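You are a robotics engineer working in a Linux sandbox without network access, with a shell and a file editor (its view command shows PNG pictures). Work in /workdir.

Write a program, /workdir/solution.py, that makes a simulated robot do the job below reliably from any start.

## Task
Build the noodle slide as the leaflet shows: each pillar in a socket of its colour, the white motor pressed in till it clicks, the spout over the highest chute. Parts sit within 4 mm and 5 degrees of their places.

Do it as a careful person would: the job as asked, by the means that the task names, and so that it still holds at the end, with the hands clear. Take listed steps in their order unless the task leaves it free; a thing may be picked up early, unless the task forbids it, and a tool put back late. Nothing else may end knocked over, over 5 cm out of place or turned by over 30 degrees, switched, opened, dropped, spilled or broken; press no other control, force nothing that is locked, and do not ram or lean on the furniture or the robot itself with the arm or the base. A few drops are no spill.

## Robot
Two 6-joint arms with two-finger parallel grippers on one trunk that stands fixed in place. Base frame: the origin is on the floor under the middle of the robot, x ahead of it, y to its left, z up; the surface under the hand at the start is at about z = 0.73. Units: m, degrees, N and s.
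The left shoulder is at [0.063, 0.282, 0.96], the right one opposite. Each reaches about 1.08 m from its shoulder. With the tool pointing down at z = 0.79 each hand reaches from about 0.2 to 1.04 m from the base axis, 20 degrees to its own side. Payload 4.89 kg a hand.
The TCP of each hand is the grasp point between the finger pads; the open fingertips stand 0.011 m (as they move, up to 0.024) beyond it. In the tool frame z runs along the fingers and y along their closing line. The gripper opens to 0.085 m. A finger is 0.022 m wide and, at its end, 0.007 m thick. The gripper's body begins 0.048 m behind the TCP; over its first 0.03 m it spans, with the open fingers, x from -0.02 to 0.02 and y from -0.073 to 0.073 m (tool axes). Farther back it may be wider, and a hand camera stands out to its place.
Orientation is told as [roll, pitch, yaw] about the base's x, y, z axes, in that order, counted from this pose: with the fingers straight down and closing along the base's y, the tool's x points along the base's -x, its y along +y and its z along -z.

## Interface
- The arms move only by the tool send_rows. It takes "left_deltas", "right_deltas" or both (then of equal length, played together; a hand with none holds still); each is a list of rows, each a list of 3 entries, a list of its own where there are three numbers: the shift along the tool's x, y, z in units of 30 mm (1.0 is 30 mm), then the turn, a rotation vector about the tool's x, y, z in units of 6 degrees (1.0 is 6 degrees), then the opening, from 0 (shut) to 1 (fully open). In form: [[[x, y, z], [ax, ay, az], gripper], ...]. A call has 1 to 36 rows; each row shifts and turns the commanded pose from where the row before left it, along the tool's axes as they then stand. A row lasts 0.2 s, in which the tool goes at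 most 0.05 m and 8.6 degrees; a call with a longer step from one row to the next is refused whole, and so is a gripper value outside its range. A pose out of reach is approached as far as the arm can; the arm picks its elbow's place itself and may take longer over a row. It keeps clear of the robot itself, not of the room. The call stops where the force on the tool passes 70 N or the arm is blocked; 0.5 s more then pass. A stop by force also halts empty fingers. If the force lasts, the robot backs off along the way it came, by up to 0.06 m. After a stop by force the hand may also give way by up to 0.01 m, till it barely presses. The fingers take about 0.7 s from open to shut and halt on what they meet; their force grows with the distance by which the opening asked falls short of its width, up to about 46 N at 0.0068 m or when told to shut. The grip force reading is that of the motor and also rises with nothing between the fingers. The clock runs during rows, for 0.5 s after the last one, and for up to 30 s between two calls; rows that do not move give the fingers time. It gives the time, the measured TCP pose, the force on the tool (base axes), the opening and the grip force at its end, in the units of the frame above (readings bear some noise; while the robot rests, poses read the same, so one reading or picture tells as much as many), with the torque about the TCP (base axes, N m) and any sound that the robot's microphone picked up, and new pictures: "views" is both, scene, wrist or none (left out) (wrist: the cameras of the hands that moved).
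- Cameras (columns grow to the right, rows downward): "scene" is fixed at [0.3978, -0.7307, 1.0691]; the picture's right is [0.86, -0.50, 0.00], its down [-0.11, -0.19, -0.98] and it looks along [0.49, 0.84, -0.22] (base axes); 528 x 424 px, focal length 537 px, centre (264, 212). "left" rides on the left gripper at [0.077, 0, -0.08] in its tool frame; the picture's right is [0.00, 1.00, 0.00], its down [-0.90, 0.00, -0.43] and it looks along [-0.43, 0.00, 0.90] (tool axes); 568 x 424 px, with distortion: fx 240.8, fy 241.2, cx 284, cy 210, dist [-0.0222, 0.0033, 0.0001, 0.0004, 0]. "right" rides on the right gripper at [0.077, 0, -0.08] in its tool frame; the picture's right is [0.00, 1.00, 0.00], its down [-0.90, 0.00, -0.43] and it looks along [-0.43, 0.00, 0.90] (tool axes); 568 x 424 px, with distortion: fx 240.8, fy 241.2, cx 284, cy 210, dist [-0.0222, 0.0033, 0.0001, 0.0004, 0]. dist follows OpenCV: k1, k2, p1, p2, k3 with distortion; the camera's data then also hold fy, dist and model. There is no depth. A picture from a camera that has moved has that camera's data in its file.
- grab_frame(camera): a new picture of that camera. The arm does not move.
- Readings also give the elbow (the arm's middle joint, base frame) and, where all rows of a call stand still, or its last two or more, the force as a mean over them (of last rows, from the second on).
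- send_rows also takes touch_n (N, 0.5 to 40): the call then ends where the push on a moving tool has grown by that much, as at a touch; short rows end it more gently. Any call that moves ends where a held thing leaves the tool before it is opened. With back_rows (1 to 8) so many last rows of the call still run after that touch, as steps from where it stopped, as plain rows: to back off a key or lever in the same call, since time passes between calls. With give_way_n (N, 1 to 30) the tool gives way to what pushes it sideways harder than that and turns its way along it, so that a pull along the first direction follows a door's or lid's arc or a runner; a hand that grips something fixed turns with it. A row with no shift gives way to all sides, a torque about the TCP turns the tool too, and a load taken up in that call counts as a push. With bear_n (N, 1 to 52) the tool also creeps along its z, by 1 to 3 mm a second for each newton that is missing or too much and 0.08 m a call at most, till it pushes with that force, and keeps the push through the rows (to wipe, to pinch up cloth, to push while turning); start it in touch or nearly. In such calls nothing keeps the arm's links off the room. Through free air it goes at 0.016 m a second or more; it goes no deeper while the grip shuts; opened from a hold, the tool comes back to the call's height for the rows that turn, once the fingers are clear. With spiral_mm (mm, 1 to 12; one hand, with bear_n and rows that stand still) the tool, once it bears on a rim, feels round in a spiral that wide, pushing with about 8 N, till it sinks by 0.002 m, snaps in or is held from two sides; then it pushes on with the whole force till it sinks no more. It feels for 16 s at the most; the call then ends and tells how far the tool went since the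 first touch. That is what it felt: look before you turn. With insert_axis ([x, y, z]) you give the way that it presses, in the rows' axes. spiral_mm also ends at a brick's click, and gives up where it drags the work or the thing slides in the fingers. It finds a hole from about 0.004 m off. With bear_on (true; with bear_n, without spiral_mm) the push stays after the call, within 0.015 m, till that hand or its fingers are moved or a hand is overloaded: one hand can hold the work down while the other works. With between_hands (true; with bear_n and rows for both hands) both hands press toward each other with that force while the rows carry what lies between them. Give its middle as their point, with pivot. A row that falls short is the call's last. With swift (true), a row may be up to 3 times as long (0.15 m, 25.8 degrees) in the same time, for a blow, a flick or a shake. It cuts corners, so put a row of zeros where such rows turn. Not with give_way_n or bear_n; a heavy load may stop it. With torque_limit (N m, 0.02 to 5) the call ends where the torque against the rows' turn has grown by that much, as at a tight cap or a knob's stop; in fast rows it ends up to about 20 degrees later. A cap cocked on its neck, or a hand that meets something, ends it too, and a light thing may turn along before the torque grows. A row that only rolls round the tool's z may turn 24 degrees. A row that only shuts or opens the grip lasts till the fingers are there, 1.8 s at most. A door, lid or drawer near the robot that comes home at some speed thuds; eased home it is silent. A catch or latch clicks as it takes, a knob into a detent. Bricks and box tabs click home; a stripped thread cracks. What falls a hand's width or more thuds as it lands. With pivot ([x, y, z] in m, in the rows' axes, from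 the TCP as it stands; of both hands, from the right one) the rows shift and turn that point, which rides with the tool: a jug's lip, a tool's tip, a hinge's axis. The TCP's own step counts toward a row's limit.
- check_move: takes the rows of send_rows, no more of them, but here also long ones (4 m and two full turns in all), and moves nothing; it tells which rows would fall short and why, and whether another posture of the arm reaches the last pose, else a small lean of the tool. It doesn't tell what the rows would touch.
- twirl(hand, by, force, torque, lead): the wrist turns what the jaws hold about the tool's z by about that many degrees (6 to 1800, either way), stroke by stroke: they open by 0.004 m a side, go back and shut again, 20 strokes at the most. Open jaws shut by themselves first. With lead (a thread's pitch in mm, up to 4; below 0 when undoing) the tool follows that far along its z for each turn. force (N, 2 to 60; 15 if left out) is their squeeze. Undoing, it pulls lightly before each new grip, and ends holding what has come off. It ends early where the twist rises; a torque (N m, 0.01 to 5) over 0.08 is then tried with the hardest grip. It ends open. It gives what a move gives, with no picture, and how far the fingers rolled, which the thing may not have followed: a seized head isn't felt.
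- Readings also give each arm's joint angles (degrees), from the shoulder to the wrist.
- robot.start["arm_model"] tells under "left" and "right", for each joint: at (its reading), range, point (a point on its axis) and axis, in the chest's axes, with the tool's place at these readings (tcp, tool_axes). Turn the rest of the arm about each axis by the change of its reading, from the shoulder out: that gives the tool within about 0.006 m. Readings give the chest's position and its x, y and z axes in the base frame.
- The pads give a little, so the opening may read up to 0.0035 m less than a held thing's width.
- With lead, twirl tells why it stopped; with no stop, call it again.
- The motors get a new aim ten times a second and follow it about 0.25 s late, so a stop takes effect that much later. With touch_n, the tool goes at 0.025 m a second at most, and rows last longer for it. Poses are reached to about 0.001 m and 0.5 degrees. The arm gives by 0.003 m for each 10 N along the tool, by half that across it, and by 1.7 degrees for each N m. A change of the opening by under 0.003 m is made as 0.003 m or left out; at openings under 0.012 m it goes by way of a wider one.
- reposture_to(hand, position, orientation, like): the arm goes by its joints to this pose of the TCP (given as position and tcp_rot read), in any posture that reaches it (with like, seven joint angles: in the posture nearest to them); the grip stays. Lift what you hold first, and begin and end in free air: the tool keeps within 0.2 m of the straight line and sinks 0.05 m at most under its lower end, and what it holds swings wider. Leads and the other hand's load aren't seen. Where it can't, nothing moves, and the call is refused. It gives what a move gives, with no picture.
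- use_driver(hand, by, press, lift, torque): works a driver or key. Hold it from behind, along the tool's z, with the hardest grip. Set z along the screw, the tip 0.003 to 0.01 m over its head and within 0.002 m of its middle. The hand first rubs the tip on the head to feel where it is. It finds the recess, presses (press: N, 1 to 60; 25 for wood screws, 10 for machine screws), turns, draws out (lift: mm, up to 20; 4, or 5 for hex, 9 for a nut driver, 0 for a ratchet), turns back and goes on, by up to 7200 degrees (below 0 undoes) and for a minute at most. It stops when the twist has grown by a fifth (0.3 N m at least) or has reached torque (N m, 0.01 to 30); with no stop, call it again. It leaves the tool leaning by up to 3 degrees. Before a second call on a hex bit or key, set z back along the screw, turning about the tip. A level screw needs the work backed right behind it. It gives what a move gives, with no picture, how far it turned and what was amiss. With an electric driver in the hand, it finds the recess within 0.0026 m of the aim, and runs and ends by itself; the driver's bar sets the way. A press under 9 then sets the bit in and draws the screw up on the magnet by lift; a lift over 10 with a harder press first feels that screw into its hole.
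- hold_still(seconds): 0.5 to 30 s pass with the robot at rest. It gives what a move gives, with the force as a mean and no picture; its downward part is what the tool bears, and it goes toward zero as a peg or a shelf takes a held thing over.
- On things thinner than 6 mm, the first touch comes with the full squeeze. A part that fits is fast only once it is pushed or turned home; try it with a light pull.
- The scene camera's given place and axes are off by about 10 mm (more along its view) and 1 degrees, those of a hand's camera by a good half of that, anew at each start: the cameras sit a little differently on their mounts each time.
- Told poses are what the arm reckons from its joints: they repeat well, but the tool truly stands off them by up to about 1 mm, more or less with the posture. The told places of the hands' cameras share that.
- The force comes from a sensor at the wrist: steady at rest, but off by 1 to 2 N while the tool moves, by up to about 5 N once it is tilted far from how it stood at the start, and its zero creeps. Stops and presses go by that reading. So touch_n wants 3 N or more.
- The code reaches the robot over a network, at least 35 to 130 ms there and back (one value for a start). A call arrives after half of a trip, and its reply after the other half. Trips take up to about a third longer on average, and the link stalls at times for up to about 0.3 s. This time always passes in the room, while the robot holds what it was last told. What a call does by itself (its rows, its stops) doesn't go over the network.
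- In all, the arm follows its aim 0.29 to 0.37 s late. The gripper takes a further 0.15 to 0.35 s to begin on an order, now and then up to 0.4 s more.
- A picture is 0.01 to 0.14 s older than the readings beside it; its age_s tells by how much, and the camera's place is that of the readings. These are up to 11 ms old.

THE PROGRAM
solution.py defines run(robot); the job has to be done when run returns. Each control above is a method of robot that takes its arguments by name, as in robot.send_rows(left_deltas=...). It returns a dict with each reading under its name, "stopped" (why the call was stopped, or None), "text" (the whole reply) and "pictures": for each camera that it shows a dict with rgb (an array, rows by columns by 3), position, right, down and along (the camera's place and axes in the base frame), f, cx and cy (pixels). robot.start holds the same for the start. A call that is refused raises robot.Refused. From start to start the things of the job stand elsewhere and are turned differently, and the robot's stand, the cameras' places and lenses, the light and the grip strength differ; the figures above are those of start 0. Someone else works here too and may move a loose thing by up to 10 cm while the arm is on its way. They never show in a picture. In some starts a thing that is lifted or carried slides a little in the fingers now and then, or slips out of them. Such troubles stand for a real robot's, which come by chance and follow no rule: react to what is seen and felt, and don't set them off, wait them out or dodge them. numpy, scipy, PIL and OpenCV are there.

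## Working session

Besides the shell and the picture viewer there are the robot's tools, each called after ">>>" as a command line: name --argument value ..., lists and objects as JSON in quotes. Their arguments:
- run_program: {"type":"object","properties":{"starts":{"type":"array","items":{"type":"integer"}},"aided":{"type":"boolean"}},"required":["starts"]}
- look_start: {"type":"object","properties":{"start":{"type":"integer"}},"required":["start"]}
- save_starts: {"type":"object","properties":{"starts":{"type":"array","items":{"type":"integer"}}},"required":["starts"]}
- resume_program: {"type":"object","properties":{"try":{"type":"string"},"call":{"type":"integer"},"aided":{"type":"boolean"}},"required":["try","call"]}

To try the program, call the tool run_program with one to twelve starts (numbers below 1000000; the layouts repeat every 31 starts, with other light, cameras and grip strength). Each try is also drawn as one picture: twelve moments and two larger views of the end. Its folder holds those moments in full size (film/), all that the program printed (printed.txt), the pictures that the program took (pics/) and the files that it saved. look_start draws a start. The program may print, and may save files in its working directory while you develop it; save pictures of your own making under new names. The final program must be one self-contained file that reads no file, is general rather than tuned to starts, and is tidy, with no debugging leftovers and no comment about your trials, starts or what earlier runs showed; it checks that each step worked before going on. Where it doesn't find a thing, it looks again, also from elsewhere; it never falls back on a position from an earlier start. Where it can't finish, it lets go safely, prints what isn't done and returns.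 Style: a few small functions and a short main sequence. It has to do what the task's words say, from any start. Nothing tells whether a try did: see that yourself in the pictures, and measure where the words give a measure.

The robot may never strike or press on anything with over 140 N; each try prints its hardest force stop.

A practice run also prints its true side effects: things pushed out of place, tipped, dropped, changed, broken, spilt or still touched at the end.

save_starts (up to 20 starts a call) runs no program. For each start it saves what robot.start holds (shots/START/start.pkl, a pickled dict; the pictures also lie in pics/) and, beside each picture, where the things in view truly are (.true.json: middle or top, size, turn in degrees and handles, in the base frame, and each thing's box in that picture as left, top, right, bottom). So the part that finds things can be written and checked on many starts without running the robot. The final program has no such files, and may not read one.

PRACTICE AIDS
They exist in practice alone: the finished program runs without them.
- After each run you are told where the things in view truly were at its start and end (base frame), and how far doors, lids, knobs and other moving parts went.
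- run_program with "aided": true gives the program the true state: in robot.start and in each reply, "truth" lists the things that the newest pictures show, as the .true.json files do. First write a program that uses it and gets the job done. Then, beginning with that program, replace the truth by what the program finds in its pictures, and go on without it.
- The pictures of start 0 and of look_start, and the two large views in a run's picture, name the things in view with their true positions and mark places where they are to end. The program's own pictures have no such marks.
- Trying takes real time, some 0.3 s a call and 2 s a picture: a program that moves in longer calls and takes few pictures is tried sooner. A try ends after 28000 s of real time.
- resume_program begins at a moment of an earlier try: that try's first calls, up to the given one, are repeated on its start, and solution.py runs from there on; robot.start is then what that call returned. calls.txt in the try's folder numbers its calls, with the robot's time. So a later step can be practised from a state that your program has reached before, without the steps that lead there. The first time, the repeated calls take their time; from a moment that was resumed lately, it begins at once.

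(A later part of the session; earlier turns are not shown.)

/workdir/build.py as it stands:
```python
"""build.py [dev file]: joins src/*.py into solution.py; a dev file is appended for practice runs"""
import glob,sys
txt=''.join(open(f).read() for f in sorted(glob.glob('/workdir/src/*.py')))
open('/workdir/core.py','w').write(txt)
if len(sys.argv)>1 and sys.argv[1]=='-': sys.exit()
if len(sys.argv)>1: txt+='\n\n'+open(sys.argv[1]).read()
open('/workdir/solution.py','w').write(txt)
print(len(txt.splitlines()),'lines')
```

```bash
cd /workdir && cat src/f_plan.py src/g_hand.py src/h_site.py
```

```text
# ---------------------------------------------------------------- planning

HOVER, LIFT = 0.06, 0.026
SLACKS = (0.018, 0.008)  # by how much the open fingers are wider than the part: as a rule, and in tight places


def backed(tools, by):
    return shifted(tools, -by * tools[..., :3, 2])


def room(arm, joints, hull, solids, up_to=0.04):
    """The least gap between the solids and the hand or arm, for each set of joint angles."""
    tools, links = arm.chain(joints)
    centres = np.concatenate([carried(tools, hull[:, :3]), links], 1)
    return clearance(centres, np.append(hull[:, 3], LINK_RADII + 0.01), solids, up_to)


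def guarded_hull(opening):
    """The hand's hull, wider by a margin that grows from the fingertips back."""
    hull = hand_hull(opening)
    hull[:, 3] += np.clip((-0.008 - hull[:, 2]) * 0.08, 0, 0.007)
    return hull


def tool_costs(arm, tools, width, slack, rise, solids):
    """The cost of taking a part or leaving it at each pose of the tool; inf where that can't be."""
    stages = [(tools, width + slack), (tools, width), (shifted(tools, rise * UP), width),
              (backed(tools, HOVER), width + slack), (backed(tools, HOVER / 2), width + slack)]
    joints = arm.joints(np.array([tools_ for tools_, _ in stages]))
    alive = np.flatnonzero(arm.allowed(joints).all(0) & (np.ptp(joints, axis=0).max(1) < 0.8))
    gaps = np.full(len(tools), 0.012)
    for (_, opening), stage in zip(stages, joints):
        gaps[alive] = np.minimum(gaps[alive], room(arm, stage[alive], guarded_hull(opening), solids, 0.012))
        alive = alive[gaps[alive] > 0.0005]
    elbow, bend, roll = joints[..., 2].min(0), joints[0, :, 4], joints[0, :, 5]
    strain = 3 * np.maximum(1 - elbow / 0.6, 0) + 0.5 * np.cos(bend) ** 2 + 0.15 * roll ** 2 + 2 * (1 + tools[:, 2, 2])
    costs = np.full(len(tools), np.inf)
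    costs[alive] = (strain + 3 * (1 - gaps / 0.012) ** 2)[alive]
    return costs


def grip_costs(arm, part, poses, grips, slack, solids):
    """The cost of each grip for each pose of the part."""
    costs = np.empty((len(poses), len(grips)))
    for width in set(grips["width"]):
        tools = (poses[:, None] @ grips["pose"][grips["width"] == width]).reshape(-1, 4, 4)
        costs[:, grips["width"] == width] = tool_costs(arm, tools, width, slack, part.depth + LIFT, solids).reshape(len(poses), -1)
    return costs


def leg(arm, start, end):
    """Joint angles from start to end, in steps of a third of what the tool may do in a row."""
    tools = arm.chain(np.linspace(start, end, 9))[0]
    steps = max(length(np.diff(tools[:, :3, 3], axis=0)).max() / 0.015, length(turn_between(tools[:-1], tools[1:])).max() / 2.6)
    return np.linspace(start, end, int(8 * steps) + 2)


def stepping_stones(arm, ends, dice):
    """Joint angles of the two ends of a way, of poses above them and of others high over the table."""
    tools = [shifted(tool, rise * UP + pull * unit((arm.base - tool[:3, 3]) * (1, 1, 0)))
             for tool in ends for rise in (0.04, 0.09, 0.15, 0.22, 0.3) for pull in (0, 0.25 * rise, 0.7 * rise)]
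    tools += [backed(tool, by) for tool in ends for by in (0.05, 0.12)]
    for _ in range(16):
        tool = ends[dice.integers(2)] @ frame(turn=dice.normal(0, 15, 3))
        tool[:3, 3] = dice.uniform((0.45, -0.4, 0.95), (0.85, 0.5, 1.3))
        tools.append(tool)
    joints = arm.joints(np.array(tools))
    return np.vstack([arm.joints(np.array(ends)), joints[arm.allowed(joints)]])


def route(arm, start, goal, hull, solids, dice):
    """Tool poses, one for each row, along a short way with room to spare."""
    nodes = stepping_stones(arm, [start, goal], dice)
    gaps = room(arm, nodes, hull, solids)
    least = min(0.002, gaps[:2].min() - 0.001)
    nodes = nodes[gaps > least]
    costs = 0.15 + length((nodes[:, None] - nodes) * (1, 1, 0.6, 0.4, 0.4, 0.2))
    legs = {}
    while True:
        spent, before = dijkstra(costs, indices=1, return_predecessors=True)
        if np.isinf(spent[0]):
            raise Trouble("no free way for the arm")
        path = [0]
        while path[-1] != 1:
            path.append(before[path[-1]])
        pairs = list(zip(path, path[1:]))
        fresh = [pair for pair in pairs if pair not in legs]
        if not fresh:
            break
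        for a, b in fresh:
            joints = leg(arm, nodes[a], nodes[b])
            gaps = room(arm, joints, hull, solids)
            costs[a, b] = costs[b, a] = costs[a, b] + 0.12 * ((1 - gaps / 0.04) ** 2).sum() if gaps.min() > least else np.inf
            legs[a, b], legs[b, a] = (joints, gaps), (joints[::-1], gaps[::-1])
    poses = []
    for joints, gaps in (legs[pair] for pair in pairs):
        index = 0
        while index < len(joints) - 1:
            index = min(index + int(np.clip(gaps[index:index + 5].min() / 0.009, 1, 3)), len(joints) - 1)
            poses.append(arm.chain(joints[index])[0])
        poses += poses[-1:] * (1 if gaps[-1] > 0.03 else 2)
    return poses


def viewpoints(point, away):
    """Camera poses from which a point shows above the fingers."""
    leans = [np.eye(4)] + [spin @ frame(turn=(0, lean, 0)) for lean in (18, 36, 54) for spin in spins(10)]
    aimed = np.array([lean @ TOOL_DOWN @ frame((0, 0, -share * away / MM)) for share in (1, 1.3, 1.7) for lean in leans])
    return shifted(aimed[:, None] @ spins(12) @ frame(turn=(-12, 0, 0)), point)


def view_costs(hand, cameras, points, blinds, earlier):
    """How poor each camera pose is for seeing the points anew. Also gives the joint angles."""
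    point, eyes = points.mean(0), cameras[:, 0, :3, 3]
    hidden = [np.mean(cast(eye, unit(points - eye), blinds)[0] < length(points - eye) - 0.003) for eye in eyes]
    away = length(eyes - point)
    costs = (6 * np.array(hidden) + 3 * np.log(away / away.min()) + (angle(eyes - point, UP) / 50) ** 2)[:, None]
    tools = cameras @ np.linalg.inv(hand.mount)
    for view in earlier:
        if view.sample(view.open, view.project(point)[0]):
            same_side = np.exp(-(angle(eyes - point, view.camera[:3, 3] - point) / 25) ** 2)
            same_turn = np.exp(-(angle(tools[..., :3, 1], view.tool[:3, 1]) / 55) ** 2) * (view.hand is hand)
            costs = costs + 2 * (same_side[:, None] + same_turn) * min(1, 1.3 * away.min() / length(view.camera[:3, 3] - point)) ** 2
    joints = hand.arm.joints(tools)
    costs = costs + length((joints - hand.arm.joints(hand.pose)) * (1, 1, 0.6, 0.6, 0.6, 0.3)) + 2 * (1 + tools[..., 2, 2])
    return np.where(hand.arm.allowed(joints) & (joints[..., 2] > 0.3), costs, np.inf).ravel(), joints.reshape(-1, 6)


# ---------------------------------------------------------------- moving a hand

class Hand:
    """An arm with its gripper and camera. Its pose is that of the tool."""

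    def __init__(self, robot, side):
        self.robot, self.side, self.arm = robot, side, Arm(side, robot.start)
        self.home = frame((450, 600 if side == "left" else -600, 1150)) @ TOOL_DOWN
        self.mount, self.tuned, self.tints = CAMERA_MOUNT, False, []
        self.opening, self.clicked = FULL_OPENING, False
        self.held = self.span = self.slack = None
        self.read(robot.start)

    def read(self, reply):
        self.pose = np.eye(4)
        self.pose[:3, :3] = Rotation.from_euler("xyz", reply[self.side + "_tcp_rot"], degrees=True).as_matrix() @ TOOL_DOWN[:3, :3]
        self.pose[:3, 3] = reply[self.side + "_position"]
        self.width, self.force = reply[self.side + "_width"], np.array(reply[self.side + "_contact_force"])
        self.clicked |= bool(re.search("heard.*(snap|click)", reply["text"]))

    def picture(self):
        return View(self.robot.grab_frame(camera=self.side)["pictures"][self.side], self)

    def send(self, poses, **options):
        """Leads the tool through the poses, one in each row. Returns why it was stopped, or None."""
        poses = np.array([self.pose, *poses])
        shifts = np.einsum("ni,nij->nj", np.diff(poses[:, :3, 3], axis=0), poses[:-1, :3, :3]) / 0.03
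        turns = turn_between(poses[:-1], poses[1:]) / 6
        rows = [[shift, turn, self.opening / FULL_OPENING] for shift, turn in zip(shifts.round(5).tolist(), turns.round(5).tolist())]
        for first in range(0, len(rows), 36):
            try:
                reply = self.robot.send_rows(**{self.side + "_deltas": rows[first:first + 36]}, **options)
            except self.robot.Refused as refusal:
                raise Trouble(f"a move was refused: {refusal}") from refusal
            self.read(reply)
            if reply["stopped"]:
                return reply["stopped"]
        return None

    def follow(self, poses):
        stopped = self.send(poses)
        if stopped or length(self.pose[:3, 3] - poses[-1][:3, 3]) > 0.008:
            raise Trouble(f"the {self.side} hand did not arrive: {stopped or 'out of reach'}")

    def line(self, goal, step):
        """Poses along the straight way to the goal, and two more to come to rest."""
        shift, turn = goal[:3, 3] - self.pose[:3, 3], turn_between(self.pose, goal)
        count = int(max(length(shift) / step, length(turn) / 4)) + 1
        shares = np.minimum(np.arange(1, count + 3) / count, 1)[:, None]
        return list(shifted(self.pose @ frame(turn=shares * turn), shares * shift))

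    def move(self, goal, step=0.015):
        self.follow(self.line(goal, step))

    def adjust(self, goal):
        """Moves to a goal nearby, unless the tool is as good as there."""
        for _ in range(2):
            if length(goal[:3, 3] - self.pose[:3, 3]) > 0.0006 or length(turn_between(self.pose, goal)) > 0.3:
                self.move(goal, 0.005)

    def feel(self, goal, force, step):
        """Goes straight toward the goal till it pushes with the force. Returns how far short it ended."""
        self.send(self.line(goal, step), touch_n=force)
        return length(goal[:3, 3] - self.pose[:3, 3])

    def above(self, goal):
        return self.pose[2, 3] - goal[2, 3]

    def bear_down(self, force, rows, **options):
        self.send([self.pose] * rows, bear_n=force, insert_axis=(-self.pose[2, :3]).tolist(), **options)

    def ease(self, unloaded):
        """Gives way till the force is as it was in free air."""
        for _ in range(4):
            if length(self.force - unloaded) > 4:
                self.send([shifted(self.pose, 0.0002 * (self.force - unloaded))] * 2)

    def set_fingers(self, opening):
        self.opening = opening
        if abs(opening - self.width) > 0.002:
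            self.send([self.pose] * 5)

    def hull(self):
        """Spheres that fill the hand and what it holds, in the tool's frame."""
        hull = guarded_hull(self.width)
        if self.held:
            hull = np.vstack([hull, np.c_[carried(self.held.local, self.held.hull[:, :3]), self.held.hull[:, 3]]])
        return hull

    def withdraw(self, opening):
        """Opens the fingers and draws them back."""
        self.set_fingers(opening)
        self.move(backed(self.pose, HOVER), 0.01)

    def let_go(self):
        part, self.held = self.held, None
        part.ride(None)
        self.withdraw(self.span + self.slack)


# ---------------------------------------------------------------- the table and what is known of it

SURE = 0.3


class Site:
    """The hands and the things, and ways to get about and look at them."""

    def __init__(self, robot):
        self.hands = [Hand(robot, side) for side in ("right", "left")]
        self.kit, self.dice = make_kit(), np.random.default_rng(0)
        self.tub = self.kit["tub"][0]
        self.racks = [make_rack("pillar rack", (-254, -115, 0), (26, 115, RACK_TOP), RACK_HOLES, -164),
                      make_rack("chute rack", (-130, -75, 0), (130, 75, CHUTE_RACK_TOP), CHUTE_HOLES, 130)]
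        self.things = [thing for group in self.kit.values() for thing in group] + self.racks
        self.area, self.ghosts, self.unsure = None, {}, []

    def solids(self, *but):
        return [TABLE] + solids_of(self.things, *but)

    def loose(self):
        return [thing for thing in self.things if isinstance(thing, Part) and thing.pose is not None and thing.carrier is None]

    def obstacles(self, hand, *but):
        other = self.hands[hand is self.hands[0]]
        ghosts = [solid for thing, pose in self.ghosts.items() if thing.pose is None and pose[2, 3] > TABLE_Z for solid in posed(pose, thing.shape)]
        return self.solids(hand.held, *but) + ghosts + [rod(130, -30, 500, "any", shifted(np.eye(4), other.home[:3, 3]))]

    def clicked(self):
        return any(hand.clicked for hand in self.hands)

    def headroom(self):
        """A block that stands for everything whose place is not known."""
        tops = [carried(rest, thing.points)[:, 2].max() for thing in self.things if thing.pose is None or thing in self.unsure
                for rest in ([thing.local] if thing.carrier is self.tub else thing.rests)]
        return TABLE._replace(high=TABLE.high + max(tops + [0.055]) * UP)

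    def free_spots(self, part, rest):
        """Points of the table and of the racks where the part has room when resting in this way."""
        footprint = length(((part.points - part.middle) @ rest[:3, :3].T)[:, :2]).max()
        found = []
        for rack in [None] + [rack for rack in self.racks if rack.pose is not None]:
            board, = posed(rack.pose, [rack.bare]) if rack else [self.area]
            low, high = board.low + 0.8 * footprint, board.high - 0.8 * footprint
            if (low < high)[:2].all():
                grid = carried(board.pose, np.mgrid[low[0]:high[0]:0.01, low[1]:high[1]:0.01, :1].reshape(3, -1).T + board.high[2] * UP)
                found += zip(grid, distance(grid + 0.01 * UP, solids_of(self.things, part, rack), 0.2) - footprint)
        spots = []
        for spot, gap in sorted(found, key=lambda pair: length(pair[0][:2] - (0.6, 0)) - 8 * min(pair[1], 0.07)):
            if gap > 0.025 and len(spots) < 10 and all(length(spot - other) > 0.09 for other in spots):
                spots.append(spot)
        return spots

    def travel(self, hand, goal, opening=None):
        """Takes the hand to the goal, with the other hand out of the way."""
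        other = self.hands[hand is self.hands[0]]
        if goal is not hand.home and length(other.pose[:3, 3] - other.home[:3, 3]) > 0.02:
            self.travel(other, other.home)
        solids, block, hull = self.obstacles(hand), self.headroom(), hand.hull()
        if opening is not None and opening < hand.width:
            hand.set_fingers(opening)
            hull = hand.hull()
        if room(hand.arm, hand.arm.joints(np.array([hand.pose, goal])), hull, [block]).min() > 0:
            solids.append(block)
        hand.follow(route(hand.arm, hand.pose, goal, hull, solids, self.dice))
        if opening is not None:
            hand.set_fingers(opening)

    def look(self, hands, points, away, earlier, but=(), ceiling=None):
        """A new picture of the points, from a side that the earlier ones lack; by the first hand that can take it."""
        cameras = viewpoints(points.mean(0), away)
        for hand in hands:
            costs, joints = view_costs(hand, cameras, points, self.solids(hand.held, *but), earlier)
            hull = hand.hull() if hand.held else np.vstack([hand.hull(), guarded_hull(FULL_OPENING)])
            solids = self.obstacles(hand) + [ceiling or self.headroom()]
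            order = np.argsort(costs)[:np.isfinite(costs).sum()]
            for batch in np.split(order, range(60, len(order), 60)):
                roomy = batch[room(hand.arm, joints[batch], hull, solids) > 0.015]
                if len(roomy):
                    self.travel(hand, hand.arm.chain(joints[roomy[0]])[0], None if hand.held else FULL_OPENING)
                    return hand.picture()
        raise Trouble("no place to look from")

    def look_at(self, hands, thing, away, earlier):
        low = TABLE._replace(high=TABLE.high + 0.06 * UP)
        points = carried(thing.pose, thing.points[thing.points @ thing.pose[2, :3] >= thing.middle @ thing.pose[2, :3]][::3])
        return self.look(hands, points, away, earlier, [thing], low)

    def sweep(self, hand, places, away, views):
        for x, y in places:
            if (y > 0.08) == (hand.side == "left"):
                views.append(self.look([hand], (x, y, TABLE_Z + 0.03) + 0.09 * RING[::4], away, views))

    def calibrate(self, hand, views):
        """Finds how the hand's camera really sits, from its pictures of the tub."""
        own = [view for view in views if view.hand is hand]
        return fit(self.tub, own, self.solids(self.tub), LEVEL_DOUBT, (16, 10, 6, 4, 3, 2, 2), hand=hand) > 0.5

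    def get_acquainted(self, start):
        """Finds the tub from high up, tunes both cameras on it and then finds everything else."""
        views = [View(start["pictures"][hand.side], hand) for hand in self.hands]
        for hand in self.hands:
            hand.move(shifted(hand.pose, max(1.07 - hand.pose[2, 3], 0) * UP), 0.03)
        for hand in self.hands * 3:
            self.sweep(hand, [(0.75, 0.4), (0.8, 0.12), (0.75, -0.3), (0.8, 0.0)], 0.36, views)
            if self.tub.pose is None:
                search([self.tub], views, [], least=0.1)
            if self.tub.pose is not None:
                for _ in range(3):
                    views.append(self.look([hand], carried(self.tub.pose, 0.1 * RING[::4] + 0.04 * UP), 0.3, views))
                hand.tuned = self.calibrate(hand, views)
                if not hand.tuned:
                    hand.mount, self.tub.pose = CAMERA_MOUNT, None
            if self.tub.pose is not None and all(hand.tuned for hand in self.hands):
                break
        else:
            raise Trouble("the tub was not found")
        self.take_stock(views, ("leaflet", "black", "blue", "white"))
        views = self.survey(views)
        for hand in self.hands:
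            self.calibrate(hand, views)
        self.mark_area()

    def mark_area(self):
        """Notes the part of the table that is known to be there, as things stand on it."""
        points = np.vstack([thing.centre if isinstance(thing, Part) else carried(thing.pose, thing.points)
                            for thing in self.things if thing.pose is not None]) / MM
        self.area = box((*points.min(0)[:2], 0), (*points.max(0)[:2], TABLE_Z / MM), "board")

    def confirm(self, things, views):
        """Fits the things that stand free to the pictures, and forgets those that are not where they were."""
        for thing in things:
            if thing.pose is not None and thing.carrier is None:
                others = self.solids(thing)
                thing.merit = settle(thing, facing(views, thing, others), others, thing.doubt)
                if thing.merit < SURE:
                    thing.pose = None

    def take_stock(self, views, kinds, fallen=False):
        """Searches the pictures for all things of these kinds whose places they do not bear out."""
        self.confirm([thing for kind in kinds for thing in self.kit[kind]] + self.racks, views)
        for kind in kinds:
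            search([thing for thing in self.kit[kind] if thing.local is None], views, self.solids(), fallen)

    def survey(self, views=(), fallen=False):
        """Looks the whole table over, from new sides each time, until nothing is missing."""
        views = list(views)
        places = [(x, y) for x, ys in ((0.62, (-0.05, -0.38, 0.2, 0.5)), (0.97, (-0.4, -0.08, 0.5, 0.2))) for y in ys]
        for attempt in range(3):
            for hand in sorted(self.hands, key=lambda hand: -length(hand.pose[:3, 3] - hand.home[:3, 3])):
                self.sweep(hand, places, 0.27, views)
            self.take_stock(views, self.kit, fallen or attempt > 0)
            self.unsure = []
            if all(thing.pose is not None for thing in self.things if thing not in self.racks):
                break
        self.find_racks(views)
        return views

    def lose(self, thing):
        """Gives up the thing's pose. Where it stood, the arms go on keeping clear of it till it is found."""
        self.ghosts[thing] = thing.pose
        if thing.carrier in self.hands:
            self.ghosts[thing] = shifted(thing.pose, (TABLE_Z - 0.001 - thing.pose[2, 3]) * UP)
            thing.carrier.held = None
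        thing.pose = None

    def find(self, thing):
        """Looks for a lost thing, first round where it was last and then all over, as others may have moved too."""
        views, self.unsure = [], self.loose()
        if thing in self.ghosts:
            place = carried(self.ghosts[thing], thing.middle)[0]
            hands = sorted(self.hands, key=lambda hand: length(hand.pose[:3, 3] - place))
            for _ in range(4):
                views.append(self.look(hands, place + 0.08 * RING[::4], 0.22, views))
            thing.pose = self.ghosts[thing]
        self.survey(views, fallen=True)
        return thing.pose is not None

    def find_racks(self, views):
        for rack, kinds, feet in zip(self.racks, (("riser", *SOCKETS), ("chute",)), ([0], [-0.035, 0.035])):
            if rack.pose is None:
                standing = [thing for kind in kinds for thing in self.kit[kind] if thing.pose is not None and thing.carrier is None]
                feet = [carried(thing.pose, np.array([x, 0, 0]))[0] for thing in standing for x in feet]
                find_rack(rack, np.array(feet), views, self.solids())
```

```bash
cd /workdir && cat src/i_work.py src/j_build.py
```

```text
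# ---------------------------------------------------------------- choosing the next move

REGRASP_FEE = 8
Move = namedtuple("Move", "hand grip width slack tool target")  # grip: the tool on the part; tool: its pose at the target


class Seat:
    """A place for a part: a point (mm) of one or two things, or of the table, and a way to be turned there."""

    def __init__(self, bases, point, turn=np.eye(4), guide=None, final=False):
        self.bases, self.point, self.turn, self.guide, self.final = bases, np.array(point) * MM, turn, guide, final

    @property
    def pose(self):
        if any(thing.pose is None for thing in self.bases):
            raise Trouble("what it goes on is not found")
        pose = self.turn.copy() if self.guide is None else self.guide.pose @ self.turn
        pose[:3, 3] = np.mean([carried(base.pose, self.point)[0] for base in self.bases] or [self.point], 0)
        return pose

    def goal(self, part):
        """The seated pose that is nearest to the part's own."""
        pose = self.pose
        if part.round:
            x, y = part.pose[:3, 0] @ pose[:3, :2] + (part.pose[:3, 1] @ pose[:3, 1::-1]) * (1, -1)
            pose = pose @ frame(turn=np.degrees(np.arctan2(y, x)) * UP)
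        return pose

    def miss(self, part):
        """How far the part is off this seat, in mm and in degrees."""
        goal = self.goal(part)
        return length(part.centre - carried(goal, part.middle)[0]) / MM, length(turn_between(goal, part.pose))


def stations(site, part, seat):
    """Groups of places where the part may be set down for a while: holes that it fits, then the bare table."""
    turns = spins(1 if part.round else 12)
    holes = [([rack], place) for rack in site.racks if rack.pose is not None for place, radius in rack.holes if radius == part.foot]
    if part.name == "spout" and seat:
        holes += [([post], (0, 0, PILLAR_LENGTH["black"])) for post in site.kit["black"]
                  if post.pose is not None and distance(post.pose[:3, 3] + 0.01 * UP, site.racks[0].solids) == 0]
        holes.append((seat.bases, seat.point / MM))
    seats = [Seat(bases, np.array(place) - (0, 0, 24 * (part.foot > 6)), turn) for bases, place in holes for turn in turns]
    if part.name == "chute" and site.racks[1].pose is not None:
        seats = [Seat(site.racks[1:], (x, 0, CHUTE_RACK_TOP), frame(turn=turn * UP), site.racks[1]) for x in CHUTE_ROWS for turn in (-90, 90)]
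    yield [station for station in seats
           if distance(carried(station.pose, part.hull[:, :3]), solids_of(site.things, part, *station.bases), 0.01).min() > 0.006]
    for rest in part.parks:
        yield [Seat([], (spot + rest[2, 3] * UP - turn[:3, :3] @ part.middle * (1, 1, 0)) / MM, turn)
               for spot in site.free_spots(part, rest) for turn in (turns if rest[2, 2] > 0.99 else spins(8)) @ rest]


def options(site, part, pose, grips, slack, solids=None):
    """The costs of the grips by hand and, if the part is round, by its turn; and the poses of the tool."""
    poses = pose @ spins(24 if part.round else 1)
    costs = [grip_costs(hand.arm, part, poses, grips, slack, solids or site.obstacles(hand, part)) for hand in site.hands]
    return np.array(costs), poses[:, None] @ grips["pose"]


def plan(site, part, seat, slack, direct):
    """The first move of the cheapest way to bring the part to its seat, straight or by way of stations; or None."""
    grips = part.grips
    if part.carrier in site.hands:
        grips = np.append(np.array((np.linalg.inv(part.local), part.carrier.span, np.inf), GRIP), grips)
        take, starts = np.full((2, 1, len(grips)), np.inf), (part.pose @ grips["pose"])[None]
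        take[site.hands.index(part.carrier), 0, 0] = 0
    else:
        take, starts = options(site, part, part.pose, grips, slack)
        take += grips["fee"]
    places, found = [], []
    for group in itertools.chain([[seat]], [] if direct else stations(site, part, seat)):
        places += group
        found += [options(site, part, place.pose, grips, slack) for place in group]
        costs, to_go = np.array([cost.min(1) for cost, _ in found]), np.full((len(places), 1, 1), np.inf)
        if np.isinf(take.min() + costs[0].min()):
            break
        to_go[0] = 0
        for _ in range(2):
            to_go[1:] = REGRASP_FEE + (costs[1:] + grips["fee"] + (costs + to_go).min(0)).min((1, 2), keepdims=True)
        totals = take.min(1) + costs + to_go
        if totals.min() < np.inf:
            place, side, grip = np.unravel_index(totals.argmin(), totals.shape)
            start, (cost, tools) = starts[take[side, :, grip].argmin(), grip], found[place]
            return Move(site.hands[side], np.linalg.inv(part.pose) @ start, grips["width"][grip], slack,
                        tools[cost[side, :, grip].argmin(), grip], places[place])
    return None


def next_move(site, part, seat):
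    """The simplest plan there is for filling the seat, or None. Loose twins stand in for each other, the farthest first."""
    twins = [part] + [thing for thing in site.loose() if thing.name == part.name and thing is not part and seat.final and not part.carrier]
    poses = sorted((twin.pose for twin in twins), key=lambda pose: -pose[0, 3])
    for direct, slack, first in itertools.product((True, False), SLACKS, range(len(twins))):
        for twin, pose in zip(twins, poses[first:] + poses[:first]):
            twin.pose = pose
        move = plan(site, part, seat, slack, direct)
        if move:
            return move
    return None


def in_the_way(site, part, seat):
    """A loose part that keeps the arms from this one or from its seat, and a place to put it aside."""
    loose = [thing for thing in site.loose() if thing is not part]
    for pose, slack in itertools.product((seat.pose, part.pose), SLACKS):
        costs, tools = options(site, part, pose, part.grips, slack, site.solids(part, *loose))
        blocked = np.array([np.isinf(options(site, part, pose, part.grips, slack, thing.solids)[0]) for thing in loose])
        totals = costs + part.grips["fee"] + 2 * REGRASP_FEE * blocked.sum(0)
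        side, turn, grip = np.unravel_index(totals.argmin(), totals.shape)
        for thing in sorted(itertools.compress(loose, blocked[..., side, turn, grip] & (totals.min() < np.inf)), key=lambda thing: -thing.centre[2]):
            for station in itertools.chain.from_iterable(stations(site, thing, None)):
                cost = tool_costs(site.hands[side].arm, tools[turn, [grip]], part.grips["width"][grip], slack,
                                  part.depth + LIFT, posed(station.pose, thing.shape))
                if cost < costs[side, turn, grip] + 0.1 and plan(site, thing, station, SLACKS[0], True):
                    return thing, station
    raise Trouble("no grip reaches both the part and its seat")


def leaflet_steps(site):
    """The parts and their seats, in the leaflet's order."""
    kit, tub = site.kit, site.tub
    (lower, upper), (post,) = kit["riser"], kit["black"]
    steps = [(kit["basket"][0], [tub], (*BASKET_RING, TUB_FLOOR), 0), (kit["motor"][0], [tub], (*MOTOR_RING, TUB_FLOOR), 0)]
    for (colour, flow), chute in zip(FLOW.items(), kit["chute"]):
        steps += [(pillar, [tub], (*place, TUB_FLOOR), 0) for pillar, place in zip(kit[colour], SOCKETS[colour])]
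        steps.append((chute, kit[colour], (0, 0, PILLAR_LENGTH[colour]), flow))
    steps += [(lower, kit["motor"], (0, 0, 50), 0), (upper, [lower], (0, 0, 100), 0), (kit["spout"][0], [upper], (0, 0, 100), 0),
              (post, [tub], (*SOCKETS["black"][0], TUB_FLOOR), 0), (kit["dish"][0], [post], (0, 0, PILLAR_LENGTH["black"]), 0)]
    return [(part, Seat(bases, point, frame(turn=turn * UP), tub, final=True)) for part, bases, point, turn in steps]


# ---------------------------------------------------------------- taking a part and putting it in

NEAR_DOUBT = (4, 4, 0.5, 0.5, 0.5, 3)
HELD_DOUBT, SLID_DOUBT = (2, 0.7, 2, 1, 2, 1), (6, 0.7, 6, 1, 6, 1)
SLIDES = np.mgrid[-21:21.1:0.75, :1, -21:21.1:0.75].reshape(3, -1).T * MM
BASE_DOUBT = (1.5, 1.5, 0, 0, 0, 0.4)
SEATED_DOUBT = (2, 2, 2, 1.5, 1.5, 1.5)
OVERSHOOT = 0.005
SURE_TUB = 0.15


def sight(site, part, views):
    """Fits a loose part to close pictures, or gives it up as lost."""
    planned = part.pose
    if settle(part, views, site.solids(part), NEAR_DOUBT, (10, 6, 3, 2, 2)) < SURE:
        site.lose(part)
        raise Trouble("it is not where it was")
    if length(carried(planned, part.middle) - part.centre) > 0.006 or length(turn_between(planned, part.pose)) > 5:
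        raise Trouble("it stands otherwise than planned for")


def take(site, part, move):
    """Grips the part, aiming by pictures on the way, and lifts it clear."""
    hand, opening = move.hand, move.width + move.slack
    site.travel(hand, backed(part.pose @ move.grip, HOVER), opening)
    views = [hand.picture()]
    sight(site, part, views)
    hand.adjust(backed(part.pose @ move.grip, HOVER))
    try:
        if hand.feel(part.pose @ move.grip, 6, 0.005) > 0.004:
            raise Trouble("the fingers met something")
        sight(site, part, views + [hand.picture()])
        hand.adjust(part.pose @ move.grip)
        hand.set_fingers(0)
        if abs(hand.width - move.width) > 0.0045:
            raise Trouble("the fingers did not close on it")
    except Trouble:
        hand.withdraw(opening)
        raise
    hand.held, hand.span, hand.slack = part, move.width, move.slack
    part.ride(hand)
    if hand.feel(shifted(hand.pose, (part.depth + LIFT) * UP), 30, 0.005) > 0.008:
        raise Trouble("it did not come free")
    check_hold(site, hand, hand.picture())


def check_grip(site, hand):
    if abs(hand.width - hand.span) > 0.008:
        site.lose(hand.held)
        raise Trouble("it has left the fingers")


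def check_hold(site, hand, view, trust=0.06):
    """Finds how the held part sits in the fingers. A slide is believed only if it suits the picture better by the trust."""
    check_grip(site, hand)
    part, others = hand.held, site.solids(hand.held)
    pitched = hand.pose @ frame(turn=np.outer(np.arange(-12, 13), (0, 1, 0))) @ part.local
    slid = scan(part, [view], [], pitched, SLIDES @ hand.pose[:3, :3].T, 4)
    found = []
    for pose, doubt, bonus in [(part.pose, HELD_DOUBT, trust)] + [(pose, SLID_DOUBT, 0) for pose in slid]:
        part.pose = pose
        fit(part, [view], others, doubt, (4, 3, 2, 2), np.linalg.inv(part.local))
        found.append((merit(part, [view], others) + bonus, part.pose))
    part.pose = max(found, key=lambda pair: pair[0])[1]


def check_bases(site, seat, views):
    """Fits what the seat belongs to."""
    tub, others = site.tub, site.solids(site.tub)
    if seat.final and agreement(tub, views, others) and settle(tub, views, others, BASE_DOUBT, (8, 4, 2, 2)) < SURE_TUB:
        site.lose(tub)
        raise Trouble("the tub is not where it was")
    for base in seat.bases:
        if base is not tub:
            if base.carrier is tub:
                base.pose = base.seat.goal(base)
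            fit(base, views, site.solids(base), BASE_DOUBT)


def line_up(site, hand, seat, side_views):
    """Brings the held part just over its seat, by pictures. Returns the pose of the tool that seats it."""
    part = hand.held
    for _ in range(4):
        view = hand.picture()
        check_hold(site, hand, view)
        check_bases(site, seat, [view] + side_views)
        goal = seat.goal(part) @ np.linalg.inv(part.local)
        turn, aside = length(turn_between(hand.pose, goal)), length(goal[:2, 3] - hand.pose[:2, 3])
        if turn > 10 or aside > 0.015:
            raise Trouble("it has shifted")
        hand.adjust(shifted(goal, (part.depth + 0.008) * UP))
        if turn < 1.5 and aside < 0.003:
            break
    return goal


def insert(site, hand, seat):
    """Lowers the held part into its seat, feeling for the hole if it lands on the rim and pushing on if it sticks."""
    part = hand.held
    snug, side_views = seat.bases and part.depth > 0.005, []
    for spiral in (4, 6):
        goal, unloaded = line_up(site, hand, seat, side_views), hand.force
        hand.feel(shifted(goal, -OVERSHOOT * UP), 14 if snug else 5, 0.002)
        if snug and hand.above(goal) > 0.7 * part.depth:
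            hand.bear_down(12, 10, spiral_mm=spiral)
        for force in (20, 28):
            if snug and 0.003 < hand.above(goal) < 0.7 * part.depth:
                hand.ease(unloaded)
                hand.feel(shifted(hand.pose, -(hand.above(goal) + OVERSHOOT) * UP), force, 0.001)
        seated = hand.above(goal) < (max(0.0045, 0.45 * part.depth) if snug else 0.007)
        hand.ease(unloaded)
        if seated:
            return
        hand.move(shifted(hand.pose, (part.depth + LIFT - hand.above(goal)) * UP), 0.005)
        above = hand.pose
        side_views = [site.look([hand], seat.pose[:3, 3] + 0.03 * RING[::4] + 0.03 * UP, 0.2, [hand.picture()])]
        check_hold(site, hand, side_views[0], trust=0)
        site.travel(hand, above)
    raise Trouble("it does not go in")


def check_seated(site, hand, part, seat):
    """Makes sure, from several sides if need be, that the part sits on its seat."""
    views = [hand.picture()]
    while True:
        part.pose = seat.goal(part)
        check_bases(site, seat, views)
        part.pose = seat.goal(part)
        seen = settle(part, views, site.solids(part), SEATED_DOUBT) > SURE
        shift, turn = seat.miss(part)
        if seen and shift < 4 and turn < 4:
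            return
        if len(views) == 3:
            if not seen:
                site.lose(part)
            raise Trouble("it does not sit right")
        views.append(site.look_at([hand] + site.hands, part, 0.15, views))


def put(site, move):
    """Carries the held part to its target, seats it, lets go and checks it."""
    hand, part, seat = move.hand, move.hand.held, move.target
    site.travel(hand, shifted(move.tool, (part.depth + LIFT) * UP))
    insert(site, hand, seat)
    hand.let_go()
    if not (part.name == "motor" and site.clicked()):
        check_seated(site, hand, part, seat)
    part.pose = seat.goal(part)
    if seat.final:
        if part.name == "motor":
            press_home(site, part)
        part.seat = seat
        part.ride(site.tub)


def bring(site, part, seat):
    """Gets the part onto the seat, whatever it takes."""
    troubles = []
    for _ in range(40):
        try:
            if part.carrier in site.hands:
                check_grip(site, part.carrier)
            if any(thing.pose is None and not site.find(thing) for thing in (site.tub, part)):
                break
            move = next_move(site, part, seat)
            if move is None:
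                bring(site, *in_the_way(site, part, seat))
            elif part.carrier is not move.hand:
                take(site, part, move)
            else:
                put(site, move)
                if move.target is seat:
                    return
        except Trouble as trouble:
            troubles.append(trouble)
            part.grips["fee"] += site.dice.uniform(0, 0.5 * len(troubles), len(part.grips))
            print(f"{part.name}: {trouble}")
            if len(troubles) == 8:
                break
    raise Trouble(f"the {part.name} could not be placed")


def press_home(site, motor):
    """Presses on the motor with shut fingers, harder each time, till it has clicked."""
    if site.clicked():
        return
    leans = np.vstack([spins(12) @ frame(turn=(0, lean, 0)) for lean in (-40, -25, -12, 0, 12, 25, 40)])
    tools = shifted(backed(leans @ TOOL_DOWN, fingertip(0)), carried(motor.pose, 0.066 * UP)[0])
    costs = np.array([tool_costs(hand.arm, tools, 0, 0, -0.02, site.obstacles(hand, motor)) + 20 * (1 + tools[:, 2, 2])
                      + length(hand.arm.joints(tools) - hand.arm.joints(hand.pose)) for hand in site.hands])
    if np.isinf(costs.min()):
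        raise Trouble("no hand can press on it")
    side, turn = np.unravel_index(costs.argmin(), costs.shape)
    hand, tool = site.hands[side], tools[turn]
    site.travel(hand, tool, 0.0)
    unloaded = hand.force
    on_top = 0.001 < hand.feel(shifted(tool, -(0.016 + OVERSHOOT) * UP), 10, 0.002) < 0.017
    for force in (30, 42, 52, 52):
        if on_top and not site.clicked():
            hand.bear_down(force, 12)
    hand.ease(unloaded)
    hand.move(tool)
    if not site.clicked():
        raise Trouble("the motor did not click")


def stand_down(site):
    """Sets down what a hand may still hold, and takes both hands clear of the table."""
    for hand in sorted(site.hands, key=lambda hand: hand.held is None):
        try:
            if hand.held:
                places = itertools.chain.from_iterable(stations(site, hand.held, None))
                move = next(filter(None, (plan(site, hand.held, place, hand.slack, True) for place in places)), None)
                if move:
                    site.travel(hand, shifted(move.tool, (hand.held.depth + LIFT) * UP))
                hand.feel(shifted(hand.pose, (TABLE_Z - hand.pose[2, 3]) * UP), 6, 0.004)
                hand.let_go()
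            site.travel(hand, hand.home)
        except Trouble as trouble:
            print(f"The {hand.side} hand is not clear: {trouble}.")


def run(robot):
    site = Site(robot)
    steps = leaflet_steps(site)
    try:
        site.get_acquainted(robot.start)
        while steps:
            bring(site, *steps[0])
            steps.pop(0)
    except Trouble as trouble:
        print(f"Stopped, as {trouble}. Not built in: {', '.join(part.name for part, _ in steps)}.")
    stand_down(site)
```

```bash
cd /workdir && python build.py d_run.py && cp solution.py keep_019.py
```

```text
1720 lines
```

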